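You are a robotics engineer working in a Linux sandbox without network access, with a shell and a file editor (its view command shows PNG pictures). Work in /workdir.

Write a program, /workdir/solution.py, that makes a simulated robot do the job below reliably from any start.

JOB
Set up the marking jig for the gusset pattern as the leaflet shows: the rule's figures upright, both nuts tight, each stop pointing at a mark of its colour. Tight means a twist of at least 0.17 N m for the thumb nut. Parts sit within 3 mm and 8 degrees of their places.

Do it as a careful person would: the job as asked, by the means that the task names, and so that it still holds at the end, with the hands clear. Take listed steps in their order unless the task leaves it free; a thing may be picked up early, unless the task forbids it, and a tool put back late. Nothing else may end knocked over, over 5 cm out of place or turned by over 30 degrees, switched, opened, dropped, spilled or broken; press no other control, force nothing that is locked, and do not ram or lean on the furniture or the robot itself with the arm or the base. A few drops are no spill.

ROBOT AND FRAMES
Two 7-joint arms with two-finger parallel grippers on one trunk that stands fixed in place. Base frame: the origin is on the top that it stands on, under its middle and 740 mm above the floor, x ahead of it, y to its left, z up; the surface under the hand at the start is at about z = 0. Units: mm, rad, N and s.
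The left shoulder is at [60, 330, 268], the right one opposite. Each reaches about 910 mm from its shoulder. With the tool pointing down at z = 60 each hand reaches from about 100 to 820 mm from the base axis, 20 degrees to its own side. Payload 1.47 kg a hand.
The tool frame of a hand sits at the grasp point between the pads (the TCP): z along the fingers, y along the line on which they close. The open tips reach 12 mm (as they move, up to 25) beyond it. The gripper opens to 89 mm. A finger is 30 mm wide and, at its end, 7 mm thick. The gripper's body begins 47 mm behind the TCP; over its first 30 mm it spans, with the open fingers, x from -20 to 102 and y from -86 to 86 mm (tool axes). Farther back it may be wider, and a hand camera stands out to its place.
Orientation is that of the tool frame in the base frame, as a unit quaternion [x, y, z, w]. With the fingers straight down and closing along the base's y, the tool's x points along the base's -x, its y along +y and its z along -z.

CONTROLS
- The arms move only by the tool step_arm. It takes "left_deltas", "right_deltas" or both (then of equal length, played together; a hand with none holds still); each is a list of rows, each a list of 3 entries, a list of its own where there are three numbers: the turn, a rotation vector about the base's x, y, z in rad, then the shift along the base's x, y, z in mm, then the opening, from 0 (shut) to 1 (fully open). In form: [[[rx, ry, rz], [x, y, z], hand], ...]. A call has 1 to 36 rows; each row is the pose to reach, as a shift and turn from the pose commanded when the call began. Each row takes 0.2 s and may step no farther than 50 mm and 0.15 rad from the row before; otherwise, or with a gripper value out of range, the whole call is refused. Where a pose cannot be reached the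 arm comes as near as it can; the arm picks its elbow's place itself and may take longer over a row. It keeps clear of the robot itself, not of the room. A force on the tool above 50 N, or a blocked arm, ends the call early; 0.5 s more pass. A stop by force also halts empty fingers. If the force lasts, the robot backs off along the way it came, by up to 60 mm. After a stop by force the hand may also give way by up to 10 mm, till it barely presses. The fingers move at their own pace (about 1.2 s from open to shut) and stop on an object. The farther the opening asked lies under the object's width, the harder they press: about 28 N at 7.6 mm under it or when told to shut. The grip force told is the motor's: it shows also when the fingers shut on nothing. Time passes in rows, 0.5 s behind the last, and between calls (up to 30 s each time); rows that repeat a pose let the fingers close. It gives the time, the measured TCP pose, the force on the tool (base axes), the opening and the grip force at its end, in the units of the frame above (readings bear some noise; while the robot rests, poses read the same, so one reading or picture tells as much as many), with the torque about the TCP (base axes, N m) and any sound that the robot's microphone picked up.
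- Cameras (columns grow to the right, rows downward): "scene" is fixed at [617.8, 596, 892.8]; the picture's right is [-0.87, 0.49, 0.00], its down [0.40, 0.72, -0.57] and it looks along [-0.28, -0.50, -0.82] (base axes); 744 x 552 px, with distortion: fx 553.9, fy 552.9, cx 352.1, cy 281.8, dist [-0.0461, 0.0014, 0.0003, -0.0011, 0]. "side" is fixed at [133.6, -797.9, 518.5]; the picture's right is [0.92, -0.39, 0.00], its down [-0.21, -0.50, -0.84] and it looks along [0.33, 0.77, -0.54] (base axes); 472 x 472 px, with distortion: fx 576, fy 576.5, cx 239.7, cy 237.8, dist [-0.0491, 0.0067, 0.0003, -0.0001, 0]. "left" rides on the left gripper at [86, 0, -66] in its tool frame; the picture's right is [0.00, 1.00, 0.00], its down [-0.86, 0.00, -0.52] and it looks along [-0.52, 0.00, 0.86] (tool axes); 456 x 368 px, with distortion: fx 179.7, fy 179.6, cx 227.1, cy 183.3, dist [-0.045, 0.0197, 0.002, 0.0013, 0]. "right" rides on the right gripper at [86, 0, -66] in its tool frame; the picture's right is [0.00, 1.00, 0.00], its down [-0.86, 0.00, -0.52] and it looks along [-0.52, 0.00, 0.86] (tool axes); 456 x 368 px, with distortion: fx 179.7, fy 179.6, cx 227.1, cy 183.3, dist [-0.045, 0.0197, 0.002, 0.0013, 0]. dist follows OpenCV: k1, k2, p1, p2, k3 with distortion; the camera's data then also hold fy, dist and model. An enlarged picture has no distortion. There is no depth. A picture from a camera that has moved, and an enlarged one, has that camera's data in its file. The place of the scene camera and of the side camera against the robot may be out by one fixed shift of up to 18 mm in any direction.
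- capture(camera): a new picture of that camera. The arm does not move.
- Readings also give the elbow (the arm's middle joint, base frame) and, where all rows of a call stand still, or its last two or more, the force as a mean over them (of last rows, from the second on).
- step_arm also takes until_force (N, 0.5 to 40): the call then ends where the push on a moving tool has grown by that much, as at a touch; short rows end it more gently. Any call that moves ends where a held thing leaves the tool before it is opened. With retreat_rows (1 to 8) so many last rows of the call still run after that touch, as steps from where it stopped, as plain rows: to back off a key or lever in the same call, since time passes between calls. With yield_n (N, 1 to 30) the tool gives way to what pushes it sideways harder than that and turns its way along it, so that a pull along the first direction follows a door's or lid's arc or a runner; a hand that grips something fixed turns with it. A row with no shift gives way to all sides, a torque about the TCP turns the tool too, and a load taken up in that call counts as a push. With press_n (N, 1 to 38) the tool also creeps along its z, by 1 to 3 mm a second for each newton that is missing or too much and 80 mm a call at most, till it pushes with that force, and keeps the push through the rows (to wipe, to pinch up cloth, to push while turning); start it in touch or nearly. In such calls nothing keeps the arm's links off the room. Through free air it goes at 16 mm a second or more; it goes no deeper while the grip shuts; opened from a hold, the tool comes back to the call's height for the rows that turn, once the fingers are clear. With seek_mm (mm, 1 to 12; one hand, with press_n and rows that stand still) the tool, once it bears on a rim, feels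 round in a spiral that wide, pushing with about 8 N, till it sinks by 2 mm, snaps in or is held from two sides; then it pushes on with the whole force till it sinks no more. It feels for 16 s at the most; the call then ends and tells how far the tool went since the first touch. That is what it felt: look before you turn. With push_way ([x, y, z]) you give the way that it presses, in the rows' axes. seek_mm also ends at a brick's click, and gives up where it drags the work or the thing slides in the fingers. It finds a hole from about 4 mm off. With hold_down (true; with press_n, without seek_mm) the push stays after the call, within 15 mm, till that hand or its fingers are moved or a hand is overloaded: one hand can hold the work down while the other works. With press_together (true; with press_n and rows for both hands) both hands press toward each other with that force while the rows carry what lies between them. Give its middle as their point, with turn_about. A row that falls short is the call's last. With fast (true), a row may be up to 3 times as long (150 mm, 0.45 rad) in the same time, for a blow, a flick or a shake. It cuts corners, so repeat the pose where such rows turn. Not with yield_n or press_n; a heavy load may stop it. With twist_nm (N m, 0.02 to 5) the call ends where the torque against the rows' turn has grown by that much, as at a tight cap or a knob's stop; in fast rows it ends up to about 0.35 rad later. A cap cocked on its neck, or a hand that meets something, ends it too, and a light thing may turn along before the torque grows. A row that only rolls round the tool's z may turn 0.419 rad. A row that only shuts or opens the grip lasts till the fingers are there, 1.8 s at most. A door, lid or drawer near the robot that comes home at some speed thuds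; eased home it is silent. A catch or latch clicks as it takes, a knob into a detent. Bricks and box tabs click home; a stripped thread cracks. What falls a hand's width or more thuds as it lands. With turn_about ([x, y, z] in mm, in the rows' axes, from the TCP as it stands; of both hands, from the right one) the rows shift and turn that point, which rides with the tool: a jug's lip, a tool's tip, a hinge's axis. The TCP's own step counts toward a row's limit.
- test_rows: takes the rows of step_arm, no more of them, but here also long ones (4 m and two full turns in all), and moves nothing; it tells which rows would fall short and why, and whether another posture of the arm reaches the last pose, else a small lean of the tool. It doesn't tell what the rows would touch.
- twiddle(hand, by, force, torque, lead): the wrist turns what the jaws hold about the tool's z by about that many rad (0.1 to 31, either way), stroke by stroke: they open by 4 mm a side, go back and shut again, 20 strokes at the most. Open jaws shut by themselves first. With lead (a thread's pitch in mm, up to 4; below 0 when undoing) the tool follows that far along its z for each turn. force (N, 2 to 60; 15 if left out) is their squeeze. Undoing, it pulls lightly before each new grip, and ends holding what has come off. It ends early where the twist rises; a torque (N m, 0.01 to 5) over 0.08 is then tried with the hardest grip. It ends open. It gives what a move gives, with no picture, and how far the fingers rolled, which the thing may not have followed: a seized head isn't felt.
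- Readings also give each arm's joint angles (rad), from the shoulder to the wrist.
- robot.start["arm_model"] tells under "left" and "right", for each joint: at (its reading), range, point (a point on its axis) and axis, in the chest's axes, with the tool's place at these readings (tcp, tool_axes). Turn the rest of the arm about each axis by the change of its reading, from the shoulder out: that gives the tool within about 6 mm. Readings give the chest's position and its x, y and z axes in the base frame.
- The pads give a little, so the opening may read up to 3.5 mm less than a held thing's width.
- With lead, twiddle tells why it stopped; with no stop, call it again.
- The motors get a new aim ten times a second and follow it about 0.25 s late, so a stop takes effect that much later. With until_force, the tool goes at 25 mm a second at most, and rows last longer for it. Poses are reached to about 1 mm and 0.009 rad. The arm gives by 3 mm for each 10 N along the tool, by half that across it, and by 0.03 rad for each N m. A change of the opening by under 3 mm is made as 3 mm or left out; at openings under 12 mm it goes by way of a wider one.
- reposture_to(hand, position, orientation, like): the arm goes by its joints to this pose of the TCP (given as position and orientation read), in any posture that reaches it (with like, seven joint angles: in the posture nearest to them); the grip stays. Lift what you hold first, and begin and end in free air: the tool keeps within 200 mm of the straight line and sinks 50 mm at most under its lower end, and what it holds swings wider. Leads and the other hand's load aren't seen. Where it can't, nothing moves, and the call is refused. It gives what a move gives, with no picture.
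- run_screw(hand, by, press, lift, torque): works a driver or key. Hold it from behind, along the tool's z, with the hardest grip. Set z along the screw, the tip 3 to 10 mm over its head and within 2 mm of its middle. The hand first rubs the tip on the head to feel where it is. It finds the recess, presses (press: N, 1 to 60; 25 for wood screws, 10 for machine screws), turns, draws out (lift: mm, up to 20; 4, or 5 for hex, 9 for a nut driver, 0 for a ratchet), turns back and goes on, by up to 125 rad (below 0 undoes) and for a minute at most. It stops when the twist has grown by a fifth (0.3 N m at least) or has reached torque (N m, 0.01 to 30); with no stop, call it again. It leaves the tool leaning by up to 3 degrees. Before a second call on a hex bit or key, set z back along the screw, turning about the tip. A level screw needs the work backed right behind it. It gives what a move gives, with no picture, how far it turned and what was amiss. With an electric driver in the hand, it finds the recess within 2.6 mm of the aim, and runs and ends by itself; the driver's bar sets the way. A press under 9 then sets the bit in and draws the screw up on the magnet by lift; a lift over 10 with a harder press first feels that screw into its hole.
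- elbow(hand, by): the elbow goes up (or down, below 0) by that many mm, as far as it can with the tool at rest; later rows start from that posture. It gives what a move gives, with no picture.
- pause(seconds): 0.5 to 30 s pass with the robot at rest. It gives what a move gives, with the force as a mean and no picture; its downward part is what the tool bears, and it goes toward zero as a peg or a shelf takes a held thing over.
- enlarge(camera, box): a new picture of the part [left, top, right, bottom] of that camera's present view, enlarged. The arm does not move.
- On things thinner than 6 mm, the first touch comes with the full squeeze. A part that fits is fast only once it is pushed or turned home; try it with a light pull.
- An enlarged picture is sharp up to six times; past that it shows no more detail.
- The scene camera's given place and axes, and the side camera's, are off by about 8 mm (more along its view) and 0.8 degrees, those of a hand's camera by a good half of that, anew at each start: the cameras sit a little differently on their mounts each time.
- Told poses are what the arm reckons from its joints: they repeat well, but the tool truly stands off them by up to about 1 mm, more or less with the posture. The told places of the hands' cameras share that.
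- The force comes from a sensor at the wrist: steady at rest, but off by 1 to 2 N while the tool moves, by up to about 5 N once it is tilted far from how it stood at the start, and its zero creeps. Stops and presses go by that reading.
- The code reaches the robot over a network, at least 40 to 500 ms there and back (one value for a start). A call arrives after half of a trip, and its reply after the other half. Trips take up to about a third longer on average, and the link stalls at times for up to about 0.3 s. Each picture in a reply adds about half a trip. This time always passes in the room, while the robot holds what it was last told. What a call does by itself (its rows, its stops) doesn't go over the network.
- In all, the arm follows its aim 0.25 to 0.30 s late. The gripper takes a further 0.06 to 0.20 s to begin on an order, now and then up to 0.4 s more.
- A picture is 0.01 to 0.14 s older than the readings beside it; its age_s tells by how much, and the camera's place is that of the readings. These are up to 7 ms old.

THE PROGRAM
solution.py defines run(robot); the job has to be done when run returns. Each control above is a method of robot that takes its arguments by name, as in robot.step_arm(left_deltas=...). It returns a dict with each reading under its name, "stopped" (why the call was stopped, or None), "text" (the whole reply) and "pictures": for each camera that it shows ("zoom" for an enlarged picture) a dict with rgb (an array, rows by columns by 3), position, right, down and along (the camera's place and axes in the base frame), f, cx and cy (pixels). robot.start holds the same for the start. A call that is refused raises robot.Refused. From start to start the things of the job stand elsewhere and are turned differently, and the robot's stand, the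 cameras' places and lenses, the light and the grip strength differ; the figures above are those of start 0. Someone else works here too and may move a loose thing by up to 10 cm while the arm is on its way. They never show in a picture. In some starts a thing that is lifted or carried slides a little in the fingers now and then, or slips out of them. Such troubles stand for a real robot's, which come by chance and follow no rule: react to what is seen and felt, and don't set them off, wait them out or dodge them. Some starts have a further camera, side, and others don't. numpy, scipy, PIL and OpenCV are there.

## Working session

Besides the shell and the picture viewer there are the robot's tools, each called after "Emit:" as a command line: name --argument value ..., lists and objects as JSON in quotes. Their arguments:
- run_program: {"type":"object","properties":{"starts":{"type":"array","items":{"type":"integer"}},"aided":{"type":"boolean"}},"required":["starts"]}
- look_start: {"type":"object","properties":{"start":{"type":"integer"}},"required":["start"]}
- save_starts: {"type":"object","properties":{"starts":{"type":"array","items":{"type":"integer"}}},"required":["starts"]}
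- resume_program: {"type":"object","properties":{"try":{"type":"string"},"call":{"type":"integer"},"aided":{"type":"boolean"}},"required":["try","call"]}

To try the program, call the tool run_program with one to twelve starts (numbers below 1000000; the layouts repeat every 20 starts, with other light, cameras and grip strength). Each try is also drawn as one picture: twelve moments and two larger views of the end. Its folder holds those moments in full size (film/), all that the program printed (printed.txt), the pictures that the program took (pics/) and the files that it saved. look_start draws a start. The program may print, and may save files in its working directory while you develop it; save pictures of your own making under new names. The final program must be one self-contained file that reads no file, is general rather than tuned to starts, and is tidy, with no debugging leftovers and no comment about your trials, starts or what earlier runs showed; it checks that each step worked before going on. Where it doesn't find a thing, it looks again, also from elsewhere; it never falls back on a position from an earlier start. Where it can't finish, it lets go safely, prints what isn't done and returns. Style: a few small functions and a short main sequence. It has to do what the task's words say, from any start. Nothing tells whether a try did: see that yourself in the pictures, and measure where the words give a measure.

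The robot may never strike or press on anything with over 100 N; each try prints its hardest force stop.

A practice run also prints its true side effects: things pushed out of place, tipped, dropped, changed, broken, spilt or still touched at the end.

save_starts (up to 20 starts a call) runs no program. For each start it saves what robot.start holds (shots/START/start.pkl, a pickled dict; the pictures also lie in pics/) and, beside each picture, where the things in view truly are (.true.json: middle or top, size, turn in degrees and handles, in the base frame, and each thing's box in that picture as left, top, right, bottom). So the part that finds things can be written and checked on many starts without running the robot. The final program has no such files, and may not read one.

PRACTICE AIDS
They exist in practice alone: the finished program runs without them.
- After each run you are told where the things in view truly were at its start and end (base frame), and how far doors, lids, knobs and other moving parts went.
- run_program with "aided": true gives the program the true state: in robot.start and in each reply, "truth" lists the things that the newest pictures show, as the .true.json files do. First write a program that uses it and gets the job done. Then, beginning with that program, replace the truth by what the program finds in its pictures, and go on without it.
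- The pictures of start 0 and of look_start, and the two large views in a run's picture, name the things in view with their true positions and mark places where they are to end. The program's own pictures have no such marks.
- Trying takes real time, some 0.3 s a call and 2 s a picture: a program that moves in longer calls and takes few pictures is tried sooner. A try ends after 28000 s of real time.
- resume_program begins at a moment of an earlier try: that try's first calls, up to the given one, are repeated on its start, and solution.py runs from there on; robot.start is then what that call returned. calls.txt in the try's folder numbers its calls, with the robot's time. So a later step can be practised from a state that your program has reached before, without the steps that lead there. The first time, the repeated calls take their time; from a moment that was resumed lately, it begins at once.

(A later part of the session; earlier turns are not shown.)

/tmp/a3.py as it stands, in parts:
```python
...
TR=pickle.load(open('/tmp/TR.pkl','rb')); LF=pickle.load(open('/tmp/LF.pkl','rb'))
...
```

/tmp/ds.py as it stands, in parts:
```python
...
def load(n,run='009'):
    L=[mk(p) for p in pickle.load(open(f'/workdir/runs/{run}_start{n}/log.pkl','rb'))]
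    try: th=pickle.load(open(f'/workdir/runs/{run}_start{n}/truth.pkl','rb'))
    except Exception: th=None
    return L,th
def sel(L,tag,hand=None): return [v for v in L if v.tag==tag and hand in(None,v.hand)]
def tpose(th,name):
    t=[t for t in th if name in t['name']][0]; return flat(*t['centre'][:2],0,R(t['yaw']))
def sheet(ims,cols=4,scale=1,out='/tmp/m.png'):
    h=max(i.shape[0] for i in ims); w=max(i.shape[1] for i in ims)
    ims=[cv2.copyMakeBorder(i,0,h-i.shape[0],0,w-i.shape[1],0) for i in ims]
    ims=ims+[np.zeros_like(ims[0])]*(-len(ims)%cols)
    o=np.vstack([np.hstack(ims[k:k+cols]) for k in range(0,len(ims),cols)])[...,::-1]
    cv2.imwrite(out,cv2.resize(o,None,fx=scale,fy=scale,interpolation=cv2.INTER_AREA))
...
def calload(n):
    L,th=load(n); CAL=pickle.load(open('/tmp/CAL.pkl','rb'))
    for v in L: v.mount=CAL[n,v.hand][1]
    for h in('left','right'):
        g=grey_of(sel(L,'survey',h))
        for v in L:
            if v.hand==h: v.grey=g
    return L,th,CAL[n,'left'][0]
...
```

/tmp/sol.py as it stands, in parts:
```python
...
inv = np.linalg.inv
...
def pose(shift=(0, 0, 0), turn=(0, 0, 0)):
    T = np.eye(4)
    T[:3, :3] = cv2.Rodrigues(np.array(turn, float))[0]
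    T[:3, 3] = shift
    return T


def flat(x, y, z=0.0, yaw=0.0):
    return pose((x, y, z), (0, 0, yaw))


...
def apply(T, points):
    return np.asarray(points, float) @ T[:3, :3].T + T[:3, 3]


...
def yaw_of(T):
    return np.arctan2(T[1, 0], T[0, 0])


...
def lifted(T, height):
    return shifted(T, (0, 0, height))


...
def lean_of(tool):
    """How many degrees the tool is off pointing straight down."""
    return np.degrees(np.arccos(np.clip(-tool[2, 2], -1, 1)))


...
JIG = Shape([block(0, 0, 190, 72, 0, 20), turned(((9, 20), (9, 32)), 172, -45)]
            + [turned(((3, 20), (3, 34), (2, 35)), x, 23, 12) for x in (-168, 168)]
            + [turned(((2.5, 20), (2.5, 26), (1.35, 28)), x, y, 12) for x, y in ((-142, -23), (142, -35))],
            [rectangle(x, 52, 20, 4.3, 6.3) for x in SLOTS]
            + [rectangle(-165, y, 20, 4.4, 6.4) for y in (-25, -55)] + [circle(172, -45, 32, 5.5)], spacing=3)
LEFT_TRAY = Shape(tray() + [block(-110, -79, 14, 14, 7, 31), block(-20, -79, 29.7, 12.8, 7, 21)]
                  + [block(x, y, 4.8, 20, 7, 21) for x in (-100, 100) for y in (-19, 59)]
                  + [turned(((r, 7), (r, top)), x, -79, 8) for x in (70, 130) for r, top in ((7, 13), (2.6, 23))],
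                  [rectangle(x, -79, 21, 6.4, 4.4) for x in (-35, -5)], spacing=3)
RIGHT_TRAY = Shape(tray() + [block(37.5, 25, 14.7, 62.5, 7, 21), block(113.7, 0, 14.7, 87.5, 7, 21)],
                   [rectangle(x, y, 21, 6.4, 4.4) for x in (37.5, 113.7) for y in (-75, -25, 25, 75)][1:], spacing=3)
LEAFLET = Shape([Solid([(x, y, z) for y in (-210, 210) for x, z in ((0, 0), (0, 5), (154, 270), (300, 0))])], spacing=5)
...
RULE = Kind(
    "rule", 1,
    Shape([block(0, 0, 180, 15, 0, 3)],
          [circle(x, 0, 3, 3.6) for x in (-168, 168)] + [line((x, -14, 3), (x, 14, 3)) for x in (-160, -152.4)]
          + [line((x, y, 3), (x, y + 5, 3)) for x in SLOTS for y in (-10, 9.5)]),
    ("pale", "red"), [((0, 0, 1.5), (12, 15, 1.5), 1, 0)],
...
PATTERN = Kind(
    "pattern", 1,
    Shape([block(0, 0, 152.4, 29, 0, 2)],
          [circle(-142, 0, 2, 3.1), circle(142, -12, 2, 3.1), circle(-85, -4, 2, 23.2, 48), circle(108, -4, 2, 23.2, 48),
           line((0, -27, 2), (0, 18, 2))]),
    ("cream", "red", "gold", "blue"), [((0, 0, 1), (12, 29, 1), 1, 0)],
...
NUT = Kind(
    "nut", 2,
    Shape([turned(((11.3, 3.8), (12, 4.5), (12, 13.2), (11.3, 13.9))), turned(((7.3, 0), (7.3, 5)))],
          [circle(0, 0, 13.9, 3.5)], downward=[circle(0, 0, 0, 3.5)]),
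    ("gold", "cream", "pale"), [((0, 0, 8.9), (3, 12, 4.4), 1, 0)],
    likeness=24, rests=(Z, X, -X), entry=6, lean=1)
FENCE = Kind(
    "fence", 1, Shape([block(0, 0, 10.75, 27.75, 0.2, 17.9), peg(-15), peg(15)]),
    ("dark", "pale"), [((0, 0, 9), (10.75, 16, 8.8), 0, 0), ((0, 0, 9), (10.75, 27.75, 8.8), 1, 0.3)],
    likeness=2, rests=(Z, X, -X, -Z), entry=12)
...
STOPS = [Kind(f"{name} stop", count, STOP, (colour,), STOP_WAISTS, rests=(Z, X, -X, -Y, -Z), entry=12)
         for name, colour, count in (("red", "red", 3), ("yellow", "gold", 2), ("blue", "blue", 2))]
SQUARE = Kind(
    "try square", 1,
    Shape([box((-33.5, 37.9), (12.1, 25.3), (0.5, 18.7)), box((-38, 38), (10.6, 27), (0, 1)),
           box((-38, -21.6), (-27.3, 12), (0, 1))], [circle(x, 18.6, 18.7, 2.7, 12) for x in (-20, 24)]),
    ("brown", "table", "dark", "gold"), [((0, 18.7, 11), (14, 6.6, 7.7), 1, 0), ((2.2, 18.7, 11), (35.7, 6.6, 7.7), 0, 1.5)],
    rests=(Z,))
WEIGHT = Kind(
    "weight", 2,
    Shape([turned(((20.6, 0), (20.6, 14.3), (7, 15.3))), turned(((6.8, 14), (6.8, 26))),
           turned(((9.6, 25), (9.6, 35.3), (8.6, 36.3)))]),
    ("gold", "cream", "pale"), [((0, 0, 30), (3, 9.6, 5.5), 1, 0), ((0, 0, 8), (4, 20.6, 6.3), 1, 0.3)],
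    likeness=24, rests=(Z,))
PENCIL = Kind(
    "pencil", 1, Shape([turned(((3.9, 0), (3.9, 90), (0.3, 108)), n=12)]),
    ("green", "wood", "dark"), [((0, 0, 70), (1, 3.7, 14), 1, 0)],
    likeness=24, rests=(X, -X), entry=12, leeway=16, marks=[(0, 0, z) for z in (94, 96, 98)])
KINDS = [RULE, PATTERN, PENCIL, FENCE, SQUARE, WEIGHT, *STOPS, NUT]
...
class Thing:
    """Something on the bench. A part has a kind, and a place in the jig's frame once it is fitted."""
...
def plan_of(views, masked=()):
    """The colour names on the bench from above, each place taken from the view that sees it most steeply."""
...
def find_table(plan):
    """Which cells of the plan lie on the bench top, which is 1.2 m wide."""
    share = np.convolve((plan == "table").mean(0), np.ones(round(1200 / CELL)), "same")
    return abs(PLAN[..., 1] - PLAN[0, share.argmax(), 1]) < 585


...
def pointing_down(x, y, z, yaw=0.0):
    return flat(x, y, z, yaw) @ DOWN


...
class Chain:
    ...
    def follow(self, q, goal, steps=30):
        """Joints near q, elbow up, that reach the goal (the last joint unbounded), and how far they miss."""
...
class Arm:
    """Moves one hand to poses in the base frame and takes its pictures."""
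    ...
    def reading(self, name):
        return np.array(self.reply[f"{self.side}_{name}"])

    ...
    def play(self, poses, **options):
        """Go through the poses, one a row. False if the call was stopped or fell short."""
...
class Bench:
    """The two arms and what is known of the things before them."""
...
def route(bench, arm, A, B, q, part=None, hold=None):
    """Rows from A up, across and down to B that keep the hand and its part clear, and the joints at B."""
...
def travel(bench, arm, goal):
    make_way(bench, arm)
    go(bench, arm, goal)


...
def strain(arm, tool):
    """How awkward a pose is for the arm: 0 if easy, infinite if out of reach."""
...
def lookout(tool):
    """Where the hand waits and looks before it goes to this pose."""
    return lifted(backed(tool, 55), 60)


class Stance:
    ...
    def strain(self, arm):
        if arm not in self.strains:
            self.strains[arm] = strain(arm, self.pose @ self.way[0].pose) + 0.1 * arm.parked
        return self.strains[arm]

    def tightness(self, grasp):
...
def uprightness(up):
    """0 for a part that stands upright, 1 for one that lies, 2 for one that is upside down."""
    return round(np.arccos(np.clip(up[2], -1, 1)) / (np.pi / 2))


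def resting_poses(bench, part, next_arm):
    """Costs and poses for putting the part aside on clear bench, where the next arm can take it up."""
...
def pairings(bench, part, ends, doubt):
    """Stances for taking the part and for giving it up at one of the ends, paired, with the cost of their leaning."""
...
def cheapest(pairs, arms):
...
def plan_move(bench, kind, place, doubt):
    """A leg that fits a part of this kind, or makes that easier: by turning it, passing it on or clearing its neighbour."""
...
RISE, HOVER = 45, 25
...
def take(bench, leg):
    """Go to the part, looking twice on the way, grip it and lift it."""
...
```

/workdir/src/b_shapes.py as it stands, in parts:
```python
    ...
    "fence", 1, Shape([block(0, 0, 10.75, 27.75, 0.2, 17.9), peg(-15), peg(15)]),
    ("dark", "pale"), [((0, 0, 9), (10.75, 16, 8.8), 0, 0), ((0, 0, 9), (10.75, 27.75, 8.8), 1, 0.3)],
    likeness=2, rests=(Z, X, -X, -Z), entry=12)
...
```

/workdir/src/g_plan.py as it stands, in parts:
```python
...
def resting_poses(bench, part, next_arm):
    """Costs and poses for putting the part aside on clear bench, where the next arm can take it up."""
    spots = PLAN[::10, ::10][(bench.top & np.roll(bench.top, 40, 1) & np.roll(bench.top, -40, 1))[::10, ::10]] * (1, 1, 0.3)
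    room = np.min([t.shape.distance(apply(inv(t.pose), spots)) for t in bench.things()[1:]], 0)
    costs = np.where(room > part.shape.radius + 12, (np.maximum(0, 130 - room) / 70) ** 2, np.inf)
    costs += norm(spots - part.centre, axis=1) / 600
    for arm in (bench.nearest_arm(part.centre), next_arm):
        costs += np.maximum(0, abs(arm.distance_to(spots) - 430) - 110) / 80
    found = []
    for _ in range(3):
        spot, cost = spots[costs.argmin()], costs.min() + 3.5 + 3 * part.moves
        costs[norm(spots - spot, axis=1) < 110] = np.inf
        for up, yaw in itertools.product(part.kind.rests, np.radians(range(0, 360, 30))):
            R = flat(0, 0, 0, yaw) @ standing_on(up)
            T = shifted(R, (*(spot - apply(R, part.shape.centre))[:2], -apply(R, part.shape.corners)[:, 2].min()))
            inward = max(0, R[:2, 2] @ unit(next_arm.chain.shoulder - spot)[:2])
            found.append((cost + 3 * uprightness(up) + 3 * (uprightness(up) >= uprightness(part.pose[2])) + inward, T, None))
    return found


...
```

```bash
cd /workdir; cat > /tmp/p1.py <<'EOF'
exec(open('/tmp/a3.py').read().split("if __name__")[0])
import sys
RES=pickle.load(open('/tmp/RES.pkl','rb'))
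KK={k.name:k for k in KINDS}
class Mock:
    class Refused(Exception): pass
    def __init__(s,n): s.start=pickle.load(open(f'/workdir/shots/{n}/start.pkl','rb'))
def mockplay(arm,poses,**o):
    arm.parked=False
    q=arm.reading('joint angles')
    for T in poses: q,miss=arm.chain.follow(q,T,6)
    r=dict(arm.reply); r[arm.side+'_joint angles']=q; r[arm.side+'_width']=arm.asked; arm.reply=r; arm.pose=poses[-1]
    arm.rows=getattr(arm,'rows',0)+len(poses)
    if abs(q[6])>3.0 or miss>0.02: print('   !!',arm.side,q.round(2),round(miss,3))
    return True
Arm.play=mockplay; Arm.can_play=lambda s,p:True
def setup(n):
    L,th,J=calload(n); b=Bench(Mock(n))
    b.jig=Thing(JIG,J); b.trays=[Thing(LEFT_TRAY,TR[n,'left']),Thing(RIGHT_TRAY,TR[n,'right'])]; b.leaflet=Thing(LEAFLET,LF[n])
    b.top=find_table(plan_of(sel(L,'survey')))
    for r in RES:
        if r[0]==n: b.parts.append(Thing(KK[r[1]].shape,r[4],KK[r[1]]))
    for k,nm,z in((RULE,'inch rule',21),(PATTERN,'gusset',21)):
        b.parts.append(Thing(k.shape,lifted(tpose(th,nm),z),k))
    return b
def sim(n):
    b=setup(n); print('== start',n,b.jig.pose[:2,3].round(),round(np.degrees(yaw_of(b.jig.pose))))
    jobs=[(RULE,flat(0,23,20)),(NUT,flat(-168,23,29)),(FENCE,flat(-165,-40,20)),(PATTERN,flat(0,-23,20))]
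    jobs+=[(k,flat(25.4*(i-6),52,20)) for k,ii in zip(STOPS,((1,4,7),(2,9),(6,11))) for i in ii]
    jobs+=[(SQUARE,flat(38,-20.2,22)),(WEIGHT,flat(-85,-27,22)),(WEIGHT,flat(108,-27,22)),(PENCIL,flat(172,-45,20))]
    legs=0
    for kind,place in jobs:
        for it in range(6):
            t=time.time()
            try: leg=plan_move(b,kind,place,0)
            except Trouble as e: print('  XX',kind.name,e); break
            part=leg.take.part; g=leg.grasp; legs+=1
            print(f"  {part.kind.name:11s} {leg.arm.side[0]} up{np.degrees(np.arccos(part.pose[2,2].clip(-1,1))):4.0f} w{g.width:5.1f} gc{g.cost:.1f} lean{lean_of(leg.take.pose@g.pose):3.0f}>{lean_of(leg.give.pose@g.pose):3.0f} str {leg.take.strain(leg.arm):.1f} {leg.give.strain(leg.arm):.1f} tight {leg.take.tightness(g):.1f} {leg.give.tightness(g):.1f}",'SEAT' if leg.give.place is not None else f"rest {leg.give.pose[:3,3].round()} up{np.degrees(np.arccos(leg.give.pose[2,2].clip(-1,1))):.0f}",f"{time.time()-t:.1f}s")
            arm=leg.arm; arm.asked=g.opening
            try:
                travel(b,arm,lookout(leg.take.pose@g.pose)); arm.play([leg.take.pose@g.pose,lifted(leg.take.pose@g.pose,RISE)])
                arm.part,arm.hold=part,inv(g.pose)
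                travel(b,arm,lifted(leg.give.pose@g.pose,part.kind.entry+HOVER)); arm.play([leg.give.pose@g.pose,lookout(leg.give.pose@g.pose)])
            except Trouble as e: print('  XX',e)
            arm.part=None
            part.pose=leg.give.pose; part.moves+=1
            if leg.give.place is not None: part.place=place; break
    print('  legs',legs,'rows',[a.rows for a in b.arms])
if __name__=='__main__':
    for n in map(int,sys.argv[1:]): sim(n)
EOF
export OMP_NUM_THREADS=1 OPENBLAS_NUM_THREADS=1 PYTHONUNBUFFERED=1; timeout 500 python /tmp/p1.py 0 2
```

```text
== start 0 [400.  20.] -90
  rule        l up   0 w 30.0 gc-0.0 lean  0>  0 str 0.0 0.0 tight 0.3 0.1 SEAT 0.4s
  nut         l up   0 w 24.0 gc-0.0 lean  0>  0 str 0.0 0.0 tight 0.3 0.0 SEAT 0.6s
  fence       l up   0 w 55.5 gc0.4 lean  0>  0 str 0.2 0.1 tight 0.3 0.0 SEAT 0.6s
  pattern     l up   0 w 58.0 gc-0.0 lean  0>  0 str 0.0 0.0 tight 0.0 0.3 SEAT 0.3s
  red stop    l up   0 w 19.5 gc0.3 lean 10> 10 str 0.0 0.0 tight 0.3 0.0 SEAT 1.1s
  red stop    r up   0 w 19.5 gc0.0 lean  0>  0 str 0.1 0.1 tight 0.5 0.0 SEAT 0.3s
  red stop    r up  42 w 19.5 gc0.5 lean 22> 20 str 0.8 0.0 tight 0.3 0.0 SEAT 0.3s
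  yellow stop r up   0 w 19.5 gc0.2 lean  0>  0 str 0.1 0.0 tight 0.5 0.0 SEAT 1.1s
  yellow stop r up  90 w 19.5 gc1.5 lean 50> 40 str 0.0 0.3 tight 0.3 0.0 rest [206.  84.  12.] up0 0.8s
  yellow stop r up   0 w 19.5 gc0.0 lean  0>  0 str 0.0 0.0 tight 0.5 0.0 SEAT 0.3s
  blue stop   r up   0 w 19.5 gc0.2 lean  0>  0 str 0.0 0.0 tight 0.5 0.0 SEAT 1.1s
  blue stop   r up   0 w 19.5 gc0.0 lean  0>  0 str 0.0 0.0 tight 0.5 0.0 SEAT 0.2s
  try square  l up   0 w 13.2 gc0.0 lean  0>  0 str 0.1 0.1 tight 0.3 0.0 SEAT 0.7s
  weight      l up   0 w 19.2 gc-0.0 lean  0>  0 str 0.0 0.0 tight 0.3 0.0 SEAT 1.8s
  weight      l up   0 w 19.2 gc-0.0 lean 10> 10 str 0.0 0.0 tight 0.3 0.0 SEAT 1.3s
  pencil      r up   0 w  7.4 gc-0.0 lean 10> 10 str 0.1 0.1 tight 0.3 0.0 SEAT 1.8s
  legs 16 rows [318, 319]
== start 2 [333. 148.] 155
  rule        l up   0 w 30.0 gc-0.0 lean  0>  0 str 0.8 0.1 tight 0.3 0.1 SEAT 0.1s
  nut         l up  90 w 24.0 gc1.5 lean 30> 60 str 0.0 0.3 tight 0.3 1.1 rest [604. 400.   0.] up0 3.3s
  nut         l up   0 w 24.0 gc-0.0 lean  0>  0 str 0.0 0.0 tight 0.3 0.0 SEAT 0.4s
  XX fence no grasp reaches the fence
  pattern     l up   0 w 58.0 gc-0.0 lean  0>  0 str 0.3 0.2 tight 0.0 0.3 SEAT 0.1s
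  red stop    l up   0 w 19.5 gc0.0 lean  0>  0 str 0.0 0.0 tight 0.5 0.0 SEAT 0.5s
  red stop    l up   0 w 15.6 gc0.3 lean  0>  0 str 0.0 0.0 tight 0.3 0.0 SEAT 0.4s
  red stop    r up   0 w 19.5 gc0.0 lean  0>  0 str 0.1 0.1 tight 0.5 0.0 SEAT 0.2s
  yellow stop r up   0 w 19.5 gc0.0 lean  0>  0 str 0.1 0.0 tight 0.5 0.0 SEAT 0.4s
  yellow stop r up 180 w 15.6 gc0.1 lean  0>  0 str 0.0 0.0 tight 0.3 0.0 rest [240. -18.  20.] up180 4.9s
  yellow stop r up 180 w 15.6 gc0.1 lean  0>  0 str 0.0 0.0 tight 0.3 0.0 rest [360. -38.  20.] up180 5.1s
  yellow stop r up 180 w 15.6 gc0.1 lean  0>  0 str 0.0 0.0 tight 0.3 0.0 rest [219. -20.  20.] up180 4.9s
  yellow stop r up 180 w 15.6 gc0.1 lean  0>  0 str 0.0 0.0 tight 0.3 0.0 rest [360. -38.  20.] up180 5.1s
  yellow stop r up 180 w 15.6 gc0.1 lean  0>  0 str 0.0 0.0 tight 0.3 0.0 rest [219. -20.  20.] up180 4.8s
  yellow stop r up 180 w 15.6 gc0.1 lean  0>  0 str 0.0 0.0 tight 0.3 0.0 rest [360. -38.  20.] up180 5.2s
  blue stop   r up   0 w 19.5 gc0.0 lean  0>  0 str 0.0 0.0 tight 0.5 0.0 SEAT 0.4s
  blue stop   r up   0 w 19.5 gc0.0 lean  0>  0 str 0.0 0.1 tight 0.5 0.0 SEAT 0.2s
  try square  r up   0 w 13.2 gc0.2 lean 10> 10 str 1.1 0.0 tight 0.3 0.0 SEAT 0.4s
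  weight      l up   0 w 19.2 gc-0.0 lean  0>  0 str 0.1 0.1 tight 0.3 0.0 SEAT 2.4s
  weight      l up   0 w 19.2 gc-0.0 lean 10> 10 str 0.0 0.7 tight 0.3 0.0 SEAT 2.4s
  pencil      r up   0 w  7.4 gc-0.0 lean 20> 20 str 0.1 0.1 tight 0.3 0.0 SEAT 1.5s
  legs 20 rows [386, 379]
```

```bash
cd /workdir; cat > /tmp/p2.py <<'EOF'
exec(open('/tmp/p1.py').read().rsplit("if __name__",1)[0])
b=setup(2)
part=[p for p in b.parts if p.kind is STOPS[1] and p.pose[2,2]<-.5][0]
part.pose=pose((300,-40,19.8),(np.pi,0,0))
ends=resting_poses(b,part,b.arms[1])
for u in (0,1,2):
    e=[x for x in ends if uprightness(x[1][2])==u]
    print(u,len(e),min(x[0] for x in e))
    pairs=sorted(pairings(b,part,e,0),key=first); print(len(pairs))
    t=time.time(); leg=cheapest(pairs,b.arms)
    if leg:
        g=leg.grasp; print(f"w{g.width:5.1f} gc{g.cost:.1f} lean{lean_of(leg.take.pose@g.pose):3.0f}>{lean_of(leg.give.pose@g.pose):3.0f} str {leg.take.strain(leg.arm):.1f} {leg.give.strain(leg.arm):.1f} tight {leg.take.tightness(g):.1f} {leg.give.tightness(g):.1f}",leg.take.cost,leg.give.cost,time.time()-t)
f=[p for p in b.parts if p.kind is FENCE][0]; print(f.pose.round(2), apply(inv(b.trays[0].pose),f.centre))
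EOF
export OMP_NUM_THREADS=1 OPENBLAS_NUM_THREADS=1 PYTHONUNBUFFERED=1; timeout 500 python /tmp/p2.py; cat > /tmp/p3.py <<'EOF'
exec(open('/tmp/ds.py').read())
import sys
L,th,J=calload(int(sys.argv[1]))
sheet([v.rgb for v in L if v.tag in sys.argv[2:]],3)
EOF
python /tmp/p3.py 2 "end fence" "thumb nut"
```

```text
0 36 3.8408034426574935
0
1 108 6.840803442657494
864
w 15.6 gc1.4 lean 30> 60 str 0.0 0.4 tight 1.7 0.1 0.533333333333334 9.33048966569671 4.700406551361084
2 36 12.840803442657494
1872
w 15.6 gc0.1 lean  0>  0 str 0.0 0.0 tight 0.3 0.0 0.0 12.840803442657494 0.5491783618927002
[[-2.0000e-02  6.3000e-01 -7.8000e-01  2.7791e+02]
 [-1.4000e-01 -7.7000e-01 -6.2000e-01  3.9692e+02]
 [-9.9000e-01  1.0000e-01  1.1000e-01  2.1440e+01]
 [ 0.0000e+00  0.0000e+00  0.0000e+00  1.0000e+00]] [-65.25378918 -99.15216108  21.7442816 ]
```

View /tmp/m.png

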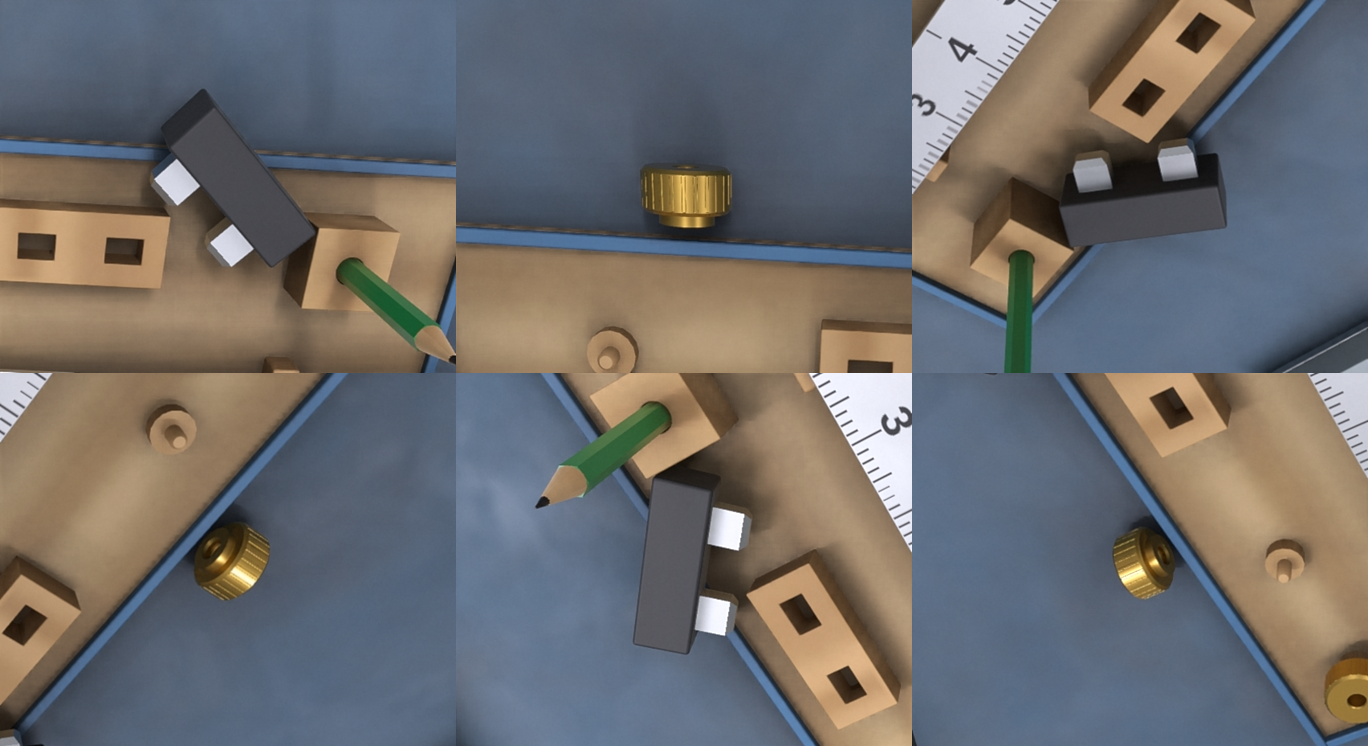

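```bash
cd /workdir; python - <<'EOF'
import re
def sub(f,a,b):
    s=open(f).read(); assert s.count(a)==1,(f,a,s.count(a)); open(f,'w').write(s.replace(a,b))
sub('src/b_shapes.py','''((0, 0, 9), (10.75, 27.75, 8.8), 1, 0.3)],''','''((0, 0, 9), (10.75, 27.75, 8.8), 1, 0.3),
                       ((0, 0, 3), (3, 19, 15), 2, 1)],''')
sub('src/g_plan.py','''            found.append((cost + 3 * uprightness(up) + 3 * (uprightness(up) >= uprightness(part.pose[2])) + inward, T, None))''',
'''            no_gain = (3 + 3 * before + 5 * part.moves) * (uprightness(up) >= before)
            found.append((cost + 3 * uprightness(up) + no_gain + inward, T, None))''')
sub('src/g_plan.py','''    found = []
    for _ in range(3):''','''    found, before = [], uprightness(part.pose[2])
    for _ in range(3):''')
EOF
cat > /tmp/sub.py <<'EOF'
def sub(f,a,b):
    f='/workdir/src/'+f
    s=open(f).read(); assert s.count(a)==1,(f,a,s.count(a)); open(f,'w').write(s.replace(a,b))
EOF
export OMP_NUM_THREADS=1 OPENBLAS_NUM_THREADS=1 PYTHONUNBUFFERED=1; (timeout 560 python /tmp/p1.py 2 3 4 5 6 7 > /tmp/o1.txt 2>&1 &  timeout 560 python /tmp/p1.py 8 10 11 14 18 > /tmp/o2.txt 2>&1; wait); cat /tmp/o1.txt /tmp/o2.txt | grep -v -E "up   0 .*lean +[012]?0> +[012]?0 str 0.[0-5] 0.[0-5] tight 0.[0-6] 0.[0-6] SEAT"
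```

```text
== start 2 [333. 148.] 155
  rule        l up   0 w 30.0 gc-0.0 lean  0>  0 str 0.8 0.1 tight 0.3 0.1 SEAT 0.4s
  nut         l up  90 w 24.0 gc1.5 lean 30> 60 str 0.0 0.3 tight 0.3 1.1 rest [604. 400.   0.] up0 3.5s
  XX fence no grasp reaches the fence
  yellow stop r up 180 w 15.6 gc2.0 lean 60> 30 str 1.0 0.0 tight 1.1 1.7 rest [247. -18.  10.] up90 4.7s
  yellow stop r up  90 w 15.6 gc1.4 lean 50> 40 str 0.9 0.5 tight 2.0 0.0 rest [362. -36.  12.] up0 4.5s
   !! right [ 1.25 -0.67  0.19  3.06 -1.42  0.54 -1.01] 0.109
   !! right [ 0.95  0.62 -0.33  1.44 -2.92 -1.29 -3.09] 0.0
   !! right [ 1.    0.69 -0.39  1.56 -2.84 -1.12 -3.15] 0.0
   !! right [ 1.57  0.76 -0.48  1.2  -2.95 -1.26  1.6 ] 0.035
  XX blue stop the right hand has no free way
  XX blue stop the right hand has no free way
  XX try square the right hand has no free way
  XX weight the right hand has no free way
  XX weight the right hand has no free way
  XX pencil the right hand has no free way
  legs 11 rows [296, 306]
== start 3 [364. 259.] 2
  nut         l up   0 w 24.0 gc0.0 lean  0>  0 str 0.0 0.0 tight 0.3 0.0 rest [584. 500.   0.] up0 1.0s
  nut         l up   0 w 24.0 gc0.0 lean  0>  0 str 0.0 0.0 tight 0.3 0.0 rest [324. 100.   0.] up0 1.0s
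  nut         l up   0 w 24.0 gc0.0 lean  0>  0 str 0.0 0.0 tight 0.3 0.0 rest [ 104. -140.    0.] up0 2.6s
  nut         l up   0 w 24.0 gc0.1 lean 10> 10 str 0.0 0.0 tight 0.3 0.0 rest [284. 100.   0.] up0 1.7s
  nut         l up   0 w 24.0 gc0.1 lean 10> 10 str 0.0 0.0 tight 0.3 0.0 rest [ 104. -140.    0.] up0 3.1s
  nut         l up   0 w 24.0 gc0.1 lean 10> 10 str 0.0 0.0 tight 0.3 0.0 rest [284. 100.   0.] up0 1.6s
  fence       l up   0 w 55.5 gc0.8 lean 20> 20 str 0.0 0.9 tight 0.3 0.0 SEAT 0.4s
  red stop    r up  90 w 19.5 gc1.6 lean 40> 50 str 0.0 0.4 tight 0.3 0.0 rest [368. 102.  12.] up0 1.8s
   !! right [0.22 1.75 0.01 0.05 0.08 2.54 0.14] 0.623
  XX the right hand has no free way
   !! right [-1.22  1.96 -0.15  0.05 -1.14  3.01 -4.23] 2.177
  yellow stop l up   0 w 15.6 gc0.1 lean  0>  0 str 0.0 0.0 tight 0.3 0.0 rest [ 100. -142.   12.] up0 13.4s
  blue stop   l up  90 w 19.5 gc1.6 lean 40> 50 str 0.3 0.0 tight 0.3 0.0 rest [184.  85.  12.] up0 13.2s
  yellow stop l up   0 w 15.6 gc0.1 lean  0>  0 str 0.0 0.0 tight 0.3 0.0 rest [382.  96.  12.] up0 12.5s
  XX red stop no grasp reaches the red stop
  yellow stop l up   0 w 19.5 gc0.5 lean 20> 20 str 1.3 0.6 tight 0.3 0.0 SEAT 3.8s
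  blue stop   l up  90 w 19.5 gc0.6 lean  0>  0 str 0.2 0.0 tight 0.4 0.0 rest [390. 101.   8.] up90 1.8s
  blue stop   l up  90 w 19.5 gc1.6 lean 40> 50 str 0.0 0.5 tight 0.3 0.0 rest [ 104. -145.   12.] up0 1.1s
  nut         l up   0 w 24.0 gc0.1 lean 10> 10 str 0.1 0.1 tight 0.3 0.0 rest [ 104. -160.    0.] up0 8.6s
  XX weight no grasp reaches the weight
  pencil      l up   0 w  7.4 gc-0.0 lean 10> 10 str 0.7 0.0 tight 0.3 0.0 SEAT 1.3s
  legs 25 rows [1028, 122]
== start 4 [317.  20.] -95
   !! right [ 2.11 -1.92 -0.01  2.07 -0.33  3.01  0.21] 0.176
  rule        l up   0 w 30.0 gc-0.0 lean  0>  0 str 0.7 0.0 tight 0.3 0.1 SEAT 0.2s
  fence       l up  90 w 55.5 gc1.0 lean 20> 20 str 0.5 0.0 tight 0.3 0.0 rest [ 107. -139.   11.] up90 4.0s
  fence       l up  90 w 55.5 gc0.4 lean  0>  0 str 0.1 0.2 tight 0.3 0.0 rest [163.  23.  11.] up90 3.6s
  fence       l up  90 w 55.5 gc1.7 lean 30> 60 str 0.0 2.1 tight 0.3 0.2 SEAT 0.5s
  XX red stop no grasp reaches the red stop
  XX yellow stop no grasp reaches the yellow stop
  XX blue stop no grasp reaches the blue stop
  XX weight no grasp reaches the weight
  XX weight no grasp reaches the weight
  XX pencil no grasp reaches the pencil
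  legs 11 rows [544, 18]
== start 5 [399.  21.] -90
  nut         l up   8 w 24.0 gc-0.0 lean  8>  0 str 0.0 0.0 tight 0.3 0.0 SEAT 0.4s
  red stop    r up  90 w 19.5 gc1.5 lean 40> 50 str 0.4 0.9 tight 1.8 0.9 SEAT 1.0s
  yellow stop l up  42 w 19.5 gc0.7 lean 32> 10 str 0.1 0.1 tight 0.3 0.0 SEAT 0.5s
  blue stop   r up 180 w 15.6 gc1.3 lean 10> 10 str 0.1 0.1 tight 0.4 0.0 rest [204. -35.  20.] up180 5.4s
  blue stop   l up 180 w 15.6 gc1.4 lean 30> 60 str 0.1 2.3 tight 1.7 0.1 rest [208. 100.  10.] up90 5.0s
  blue stop   r up  90 w 15.6 gc0.1 lean  0>  0 str 0.1 0.3 tight 0.3 0.0 rest [207. -42.  10.] up90 2.2s
  blue stop   r up  90 w 15.6 gc0.1 lean  0>  0 str 0.2 0.0 tight 0.3 0.0 rest [204. 136.  10.] up90 3.0s
  blue stop   r up  90 w 15.6 gc0.1 lean  0>  0 str 0.0 0.0 tight 0.3 0.0 rest [204.  -4.  10.] up90 1.3s
  blue stop   r up  90 w 15.6 gc1.4 lean 30> 60 str 0.0 2.7 tight 1.7 0.0 SEAT 0.5s
  legs 20 rows [493, 491]
== start 6 [328.  37.] -157
  nut         l up  12 w 24.0 gc0.2 lean 12>  0 str 0.2 0.0 tight 0.3 0.0 SEAT 0.5s
  fence       r up  14 w 21.5 gc0.5 lean 14>  0 str 0.1 0.1 tight 0.3 0.0 SEAT 0.7s
  red stop    l up  44 w 19.5 gc0.9 lean 34> 10 str 0.0 0.0 tight 0.3 0.0 SEAT 0.5s
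  red stop    r up  90 w 15.6 gc0.7 lean 40> 50 str 0.1 0.4 tight 0.3 0.0 rest [ 604. -335.   12.] up0 1.2s
  legs 16 rows [434, 376]
== start 7 [ 329. -156.] 169
  nut         l up  10 w 24.0 gc0.2 lean 10>  0 str 0.0 0.0 tight 0.3 0.0 SEAT 0.4s
  red stop    r up  90 w 19.5 gc0.6 lean  0>  0 str 0.0 0.0 tight 0.4 0.0 rest [  98. -659.    8.] up90 1.5s
  red stop    r up  90 w 19.5 gc1.5 lean 50> 40 str 0.0 0.3 tight 0.3 0.0 rest [462. -24.  12.] up0 0.7s
  yellow stop r up 180 w 15.6 gc1.4 lean 30> 60 str 0.7 0.5 tight 0.7 0.4 rest [462. -17.  10.] up90 3.8s
  yellow stop r up  90 w 15.6 gc1.0 lean 40> 50 str 0.3 0.0 tight 0.3 0.2 rest [360. -22.  12.] up0 1.5s
  blue stop   r up   0 w 15.6 gc0.4 lean 10> 10 str 0.3 1.0 tight 0.3 0.0 SEAT 0.3s
  try square  r up   0 w 13.2 gc0.0 lean  0>  0 str 0.7 0.5 tight 0.3 0.0 SEAT 0.2s
  legs 19 rows [247, 647]
== start 8 [329.  70.] -120
  fence       l up  23 w 55.5 gc1.3 lean 37> 30 str 1.0 0.0 tight 0.6 0.0 SEAT 1.4s
  red stop    l up 180 w 15.6 gc2.0 lean 30> 60 str 0.2 0.6 tight 1.6 0.2 rest [421. -62.  10.] up90 3.7s
  red stop    l up  90 w 15.6 gc0.1 lean  0>  0 str 0.0 0.0 tight 0.3 0.0 rest [446.  23.  10.] up90 3.0s
  red stop    r up  90 w 15.6 gc1.4 lean 30> 60 str 4.0 1.0 tight 1.7 0.0 SEAT 0.9s
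  legs 17 rows [580, 265]
== start 10 [277. 141.] 166
  fence       l up  22 w 55.5 gc0.4 lean 22>  0 str 0.9 0.0 tight 0.3 0.0 SEAT 0.4s
  pattern     l up   0 w 58.0 gc-0.0 lean  0>  0 str 0.3 0.7 tight 0.0 0.3 SEAT 0.1s
  blue stop   r up  38 w 19.5 gc0.4 lean 39> 10 str 0.0 0.0 tight 0.3 0.0 SEAT 1.5s
  blue stop   r up 180 w 15.6 gc0.8 lean  0>  0 str 0.0 0.0 tight 0.3 0.0 rest [129.  40.  20.] up180 6.4s
  blue stop   r up 180 w 15.6 gc0.4 lean 10> 10 str 0.0 0.3 tight 0.3 0.0 rest [386. 316.  20.] up180 4.2s
  blue stop   l up 180 w 15.6 gc1.4 lean 30> 60 str 0.5 1.5 tight 1.7 0.1 rest [444. 384.  10.] up90 3.1s
  blue stop   r up  90 w 15.6 gc1.1 lean 50> 40 str 0.3 0.1 tight 0.3 0.0 rest [429. 280.  12.] up0 1.2s
  try square  r up   0 w 13.2 gc0.0 lean  0>  0 str 0.6 0.0 tight 0.3 0.0 SEAT 0.2s
  weight      r up   0 w 19.2 gc-0.0 lean 10> 10 str 0.9 0.0 tight 0.3 0.0 SEAT 3.0s
  XX pencil no grasp reaches the pencil
  legs 18 rows [366, 450]
== start 11 [268.  89.] 41
  rule        l up   0 w 30.0 gc-0.0 lean  0>  0 str 0.6 0.5 tight 0.3 0.1 SEAT 0.1s
  nut         l up   0 w 24.0 gc0.0 lean  0>  0 str 0.2 0.0 tight 0.3 0.0 rest [424.   0.   0.] up0 5.8s
  XX nut no grasp reaches the nut
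  fence       l up   0 w 55.5 gc0.4 lean  0>  0 str 1.1 0.1 tight 0.3 0.0 SEAT 0.3s
  red stop    r up   0 w 15.6 gc0.3 lean  0>  0 str 0.7 0.0 tight 0.3 0.0 SEAT 0.4s
  red stop    r up 180 w 15.6 gc0.1 lean  0>  0 str 0.0 0.0 tight 0.3 0.0 rest [360. -78.  20.] up180 3.2s
  red stop    l up 180 w 15.6 gc1.4 lean 30> 60 str 0.1 0.5 tight 1.7 0.1 rest [441. -82.  10.] up90 4.6s
  red stop    l up  90 w 15.6 gc0.1 lean  0>  0 str 0.0 0.0 tight 0.3 0.0 rest [326. -77.  10.] up90 1.8s
  red stop    l up  90 w 15.6 gc1.4 lean 30> 60 str 0.0 3.1 tight 1.7 0.0 SEAT 0.6s
   !! left [ 0.81  0.52 -0.01  1.96 -0.04  1.71  3.11] 0.0
   !! left [ 0.81  0.56 -0.    1.72 -0.03  1.91  3.11] 0.001
  yellow stop r up  90 w 19.5 gc1.5 lean 60> 30 str 0.8 0.0 tight 0.9 0.1 SEAT 0.4s
   !! right [1.03 1.39 0.06 0.05 0.14 2.23 0.4 ] 0.057
   !! right [0.29 1.96 0.02 0.05 0.47 3.01 0.86] 1.787
   !! right [0.25 1.96 0.01 0.05 0.35 3.01 0.65] 1.731
  XX the right hand has no free way
  XX blue stop the right hand has no free way
  XX try square the right hand has no free way
  XX weight the right hand has no free way
  XX weight the right hand has no free way
  XX pencil the right hand has no free way
  legs 13 rows [415, 257]
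== start 14 [334. 176.] 175
  rule        l up   0 w 30.0 gc-0.0 lean  0>  0 str 0.0 1.2 tight 0.3 0.1 SEAT 0.1s
  nut         l up  20 w 24.0 gc0.1 lean 20>  0 str 0.0 0.0 tight 0.3 0.0 SEAT 0.3s
  fence       l up  45 w 55.5 gc1.0 lean 38> 10 str 0.0 0.1 tight 0.3 0.0 SEAT 0.3s
  red stop    r up 109 w 19.5 gc1.7 lean 59> 50 str 1.6 0.1 tight 0.3 0.0 rest [204.  35.  12.] up0 0.6s
  yellow stop r up  18 w 19.5 gc0.0 lean 18>  0 str 0.0 0.1 tight 0.5 0.0 SEAT 0.3s
  try square  l up   0 w 13.2 gc0.1 lean  0>  0 str 0.1 0.8 tight 0.3 0.0 SEAT 0.3s
  legs 16 rows [392, 336]
== start 18 [361.  89.] -177
  nut         l up  26 w 24.0 gc0.2 lean 26>  0 str 0.0 0.0 tight 0.3 0.0 SEAT 0.3s
  blue stop   r up  90 w 19.5 gc1.5 lean 50> 40 str 0.8 0.0 tight 0.4 0.0 rest [122.   4.  12.] up0 1.2s
  try square  r up   2 w 13.2 gc0.1 lean  2>  0 str 0.4 0.0 tight 0.3 0.0 SEAT 0.2s
  legs 16 rows [472, 267]
```

```bash
cd /workdir; cat > /tmp/p2.py <<'EOF'
exec(open('/tmp/p1.py').read().rsplit("if __name__",1)[0])
b=setup(4); arm=b.arms[1]
print(arm.pose[:3,3],arm.reading('joint angles'),arm.chain.range.round(2).tolist(),arm.chain.points.round().tolist())
rows,q=route(b,arm,arm.pose,pointing_down(230, 560 * arm.outward, 280, np.pi / 2 * arm.outward),arm.reading('joint angles'))
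q=arm.reading('joint angles')
for T in rows:
    q,m=arm.chain.follow(q,T,6); print(T[:3,3].round(),round(np.degrees(yaw_of(T))),q.round(2),round(m,3))
for n in range(20):
    s=pickle.load(open(f'/workdir/shots/{n}/start.pkl','rb')); print(n,s['left_position'],s['right_position'],s['chest position'],s['right_joint angles'])
EOF
export OMP_NUM_THREADS=1 OPENBLAS_NUM_THREADS=1 PYTHONUNBUFFERED=1; timeout 500 python /tmp/p2.py
```

```text
[ 558.  -347.   248.7] [ 1.841 -0.799 -1.459  1.829 -0.798  1.466 -2.606] [[-3.05, 3.05], [-2.02, 2.06], [-3.05, 3.05], [-0.05, 3.16], [-3.05, 3.05], [-1.66, 3.11], [-3.05, 3.05]] [[60.0, -330.0, 268.0], [60.0, -330.0, 268.0], [116.0, -532.0, 473.0], [165.0, -514.0, 477.0], [492.0, -386.0, 496.0], [492.0, -386.0, 496.0], [557.0, -347.0, 399.0]]
[ 558. -347.  276.] 180 [ 2.06 -1.34 -1.09  1.71 -1.25  1.99 -2.38] 0.008
[ 558. -347.  303.] 180 [ 2.37 -1.64 -0.7   1.63 -1.6   2.44 -2.33] 0.005
[ 558. -347.  330.] 180 [ 2.53 -1.65 -0.52  1.55 -1.77  2.61 -2.36] 0.0
[ 558. -347.  330.] 180 [ 2.56 -1.67 -0.48  1.56 -1.82  2.64 -2.37] 0.0
[ 528. -366.  330.] 172 [ 2.53 -1.73 -0.42  1.66 -1.76  2.72 -2.18] 0.0
[ 498. -386.  330.] 164 [ 2.5  -1.77 -0.36  1.74 -1.69  2.79 -1.98] 0.0
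[ 469. -405.  330.] 155 [ 2.48 -1.81 -0.29  1.81 -1.61  2.85 -1.77] 0.0
[ 439. -424.  330.] 147 [ 2.47 -1.84 -0.22  1.86 -1.5   2.93 -1.55] 0.0
[ 409. -444.  330.] 139 [ 2.48 -1.86 -0.12  1.89 -1.37  3.01 -1.28] 0.013
[ 379. -463.  330.] 131 [ 2.45 -1.87 -0.07  1.9  -1.18  3.01 -0.98] 0.07
[ 349. -483.  330.] 123 [ 2.39 -1.87 -0.06  1.91 -0.98  3.01 -0.71] 0.082
[ 319. -502.  330.] 115 [ 2.31 -1.87 -0.05  1.92 -0.81  3.01 -0.48] 0.079
[ 290. -521.  330.] 106 [ 2.23 -1.87 -0.05  1.93 -0.67  3.01 -0.28] 0.075
[ 260. -541.  330.] 98 [ 2.14 -1.87 -0.04  1.94 -0.55  3.01 -0.11] 0.076
[ 230. -560.  330.] 90 [ 2.05 -1.87 -0.03  1.94 -0.46  3.01  0.02] 0.083
[ 230. -560.  330.] 90 [ 2.07 -1.87 -0.02  1.93 -0.41  3.01  0.09] 0.096
[ 230. -560.  305.] 90 [ 2.09 -1.92 -0.02  1.99 -0.37  3.01  0.16] 0.116
[ 230. -560.  280.] 90 [ 2.11 -1.92 -0.01  2.07 -0.33  3.01  0.21] 0.176
0 [365.5, 140.5, 321.7] [401.4, -230.2, 317.0] [0.1, 0.1, 268.1] [1.339, -0.656, -0.773, 2.168, -0.443, 1.489, -2.423]
1 [380.5, 91.7, 310.3] [401.7, -229.3, 323.1] [0.1, -0.1, 268.1] [1.339, -0.651, -0.768, 2.15, -0.436, 1.501, -2.423]
2 [384.0, 259.1, 319.4] [442.2, -134.5, 268.2] [-0.0, 0.2, 267.8] [0.934, -0.173, -0.431, 2.094, -0.077, 1.208, -2.608]
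3 [411.2, 442.4, 312.6] [389.5, 41.0, 286.7] [-0.2, 0.0, 268.0] [0.761, 0.059, 0.086, 1.801, -0.005, 1.279, -2.293]
4 [381.4, 91.3, 341.7] [558.0, -347.0, 248.7] [-0.1, -0.0, 268.2] [1.841, -0.799, -1.459, 1.829, -0.798, 1.466, -2.606]
5 [365.4, 139.0, 326.7] [416.0, -202.1, 307.1] [0.1, 0.1, 267.9] [1.407, -0.564, -0.829, 2.136, -0.41, 1.422, -2.416]
6 [370.9, 125.8, 306.0] [400.2, -231.5, 269.0] [-0.1, -0.0, 267.9] [1.33, -0.675, -0.827, 2.3, -0.489, 1.363, -2.407]
7 [389.2, -38.8, 279.3] [385.4, -522.0, 334.6] [0.0, -0.1, 267.9] [-1.049, -0.382, 0.419, 2.077, 0.155, 1.417, 2.461]
8 [413.6, 207.2, 311.4] [441.0, -217.7, 248.2] [0.0, -0.2, 268.0] [1.536, -0.592, -1.045, 2.218, -0.527, 1.288, -2.407]
9 [438.3, 149.1, 276.3] [433.1, -163.2, 289.0] [-0.1, 0.0, 268.0] [1.506, -0.428, -0.916, 2.101, -0.347, 1.325, -2.421]
10 [328.2, 326.7, 353.3] [497.2, -25.5, 313.0] [-0.2, 0.0, 268.0] [0.332, 0.194, 0.316, 1.571, -0.063, 1.386, -2.489]
11 [349.9, 176.1, 343.3] [427.9, -175.1, 253.6] [0.0, -0.0, 268.0] [1.44, -0.435, -0.908, 2.215, -0.36, 1.229, -2.436]
12 [483.4, 113.3, 257.5] [471.3, -307.7, 272.7] [-0.0, -0.1, 268.0] [1.25, -0.473, -1.012, 2.126, -0.412, 1.302, -2.74]
13 [105.7, 727.9, 320.7] [462.9, -2.3, 314.1] [-0.2, -0.0, 268.0] [0.576, 0.138, 0.117, 1.63, -0.016, 1.374, -2.447]
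14 [371.6, 276.1, 302.0] [450.6, -107.3, 254.7] [-0.1, 0.1, 267.9] [0.522, -0.084, -0.003, 2.056, 0.0, 1.169, -2.623]
15 [453.3, 271.6, 263.2] [438.4, -148.9, 283.6] [-0.1, -0.1, 268.1] [1.452, -0.332, -0.883, 2.084, -0.265, 1.285, -2.466]
16 [386.0, 255.4, 320.7] [388.0, -56.2, 330.5] [0.1, 0.0, 267.9] [0.618, -0.178, 0.072, 1.937, 0.012, 1.382, -2.456]
17 [400.0, 233.1, 335.5] [389.0, -46.0, 301.0] [0.2, -0.1, 268.0] [0.625, -0.15, 0.08, 1.995, 0.012, 1.297, -2.44]
18 [393.0, 243.7, 289.7] [459.0, -60.5, 254.9] [-0.0, 0.0, 268.0] [0.499, 0.021, 0.096, 1.939, -0.003, 1.18, -2.548]
19 [398.6, 235.3, 329.2] [383.5, -78.9, 350.7] [-0.1, 0.1, 268.1] [0.759, -0.232, -0.086, 1.932, -0.019, 1.44, -2.464]
```

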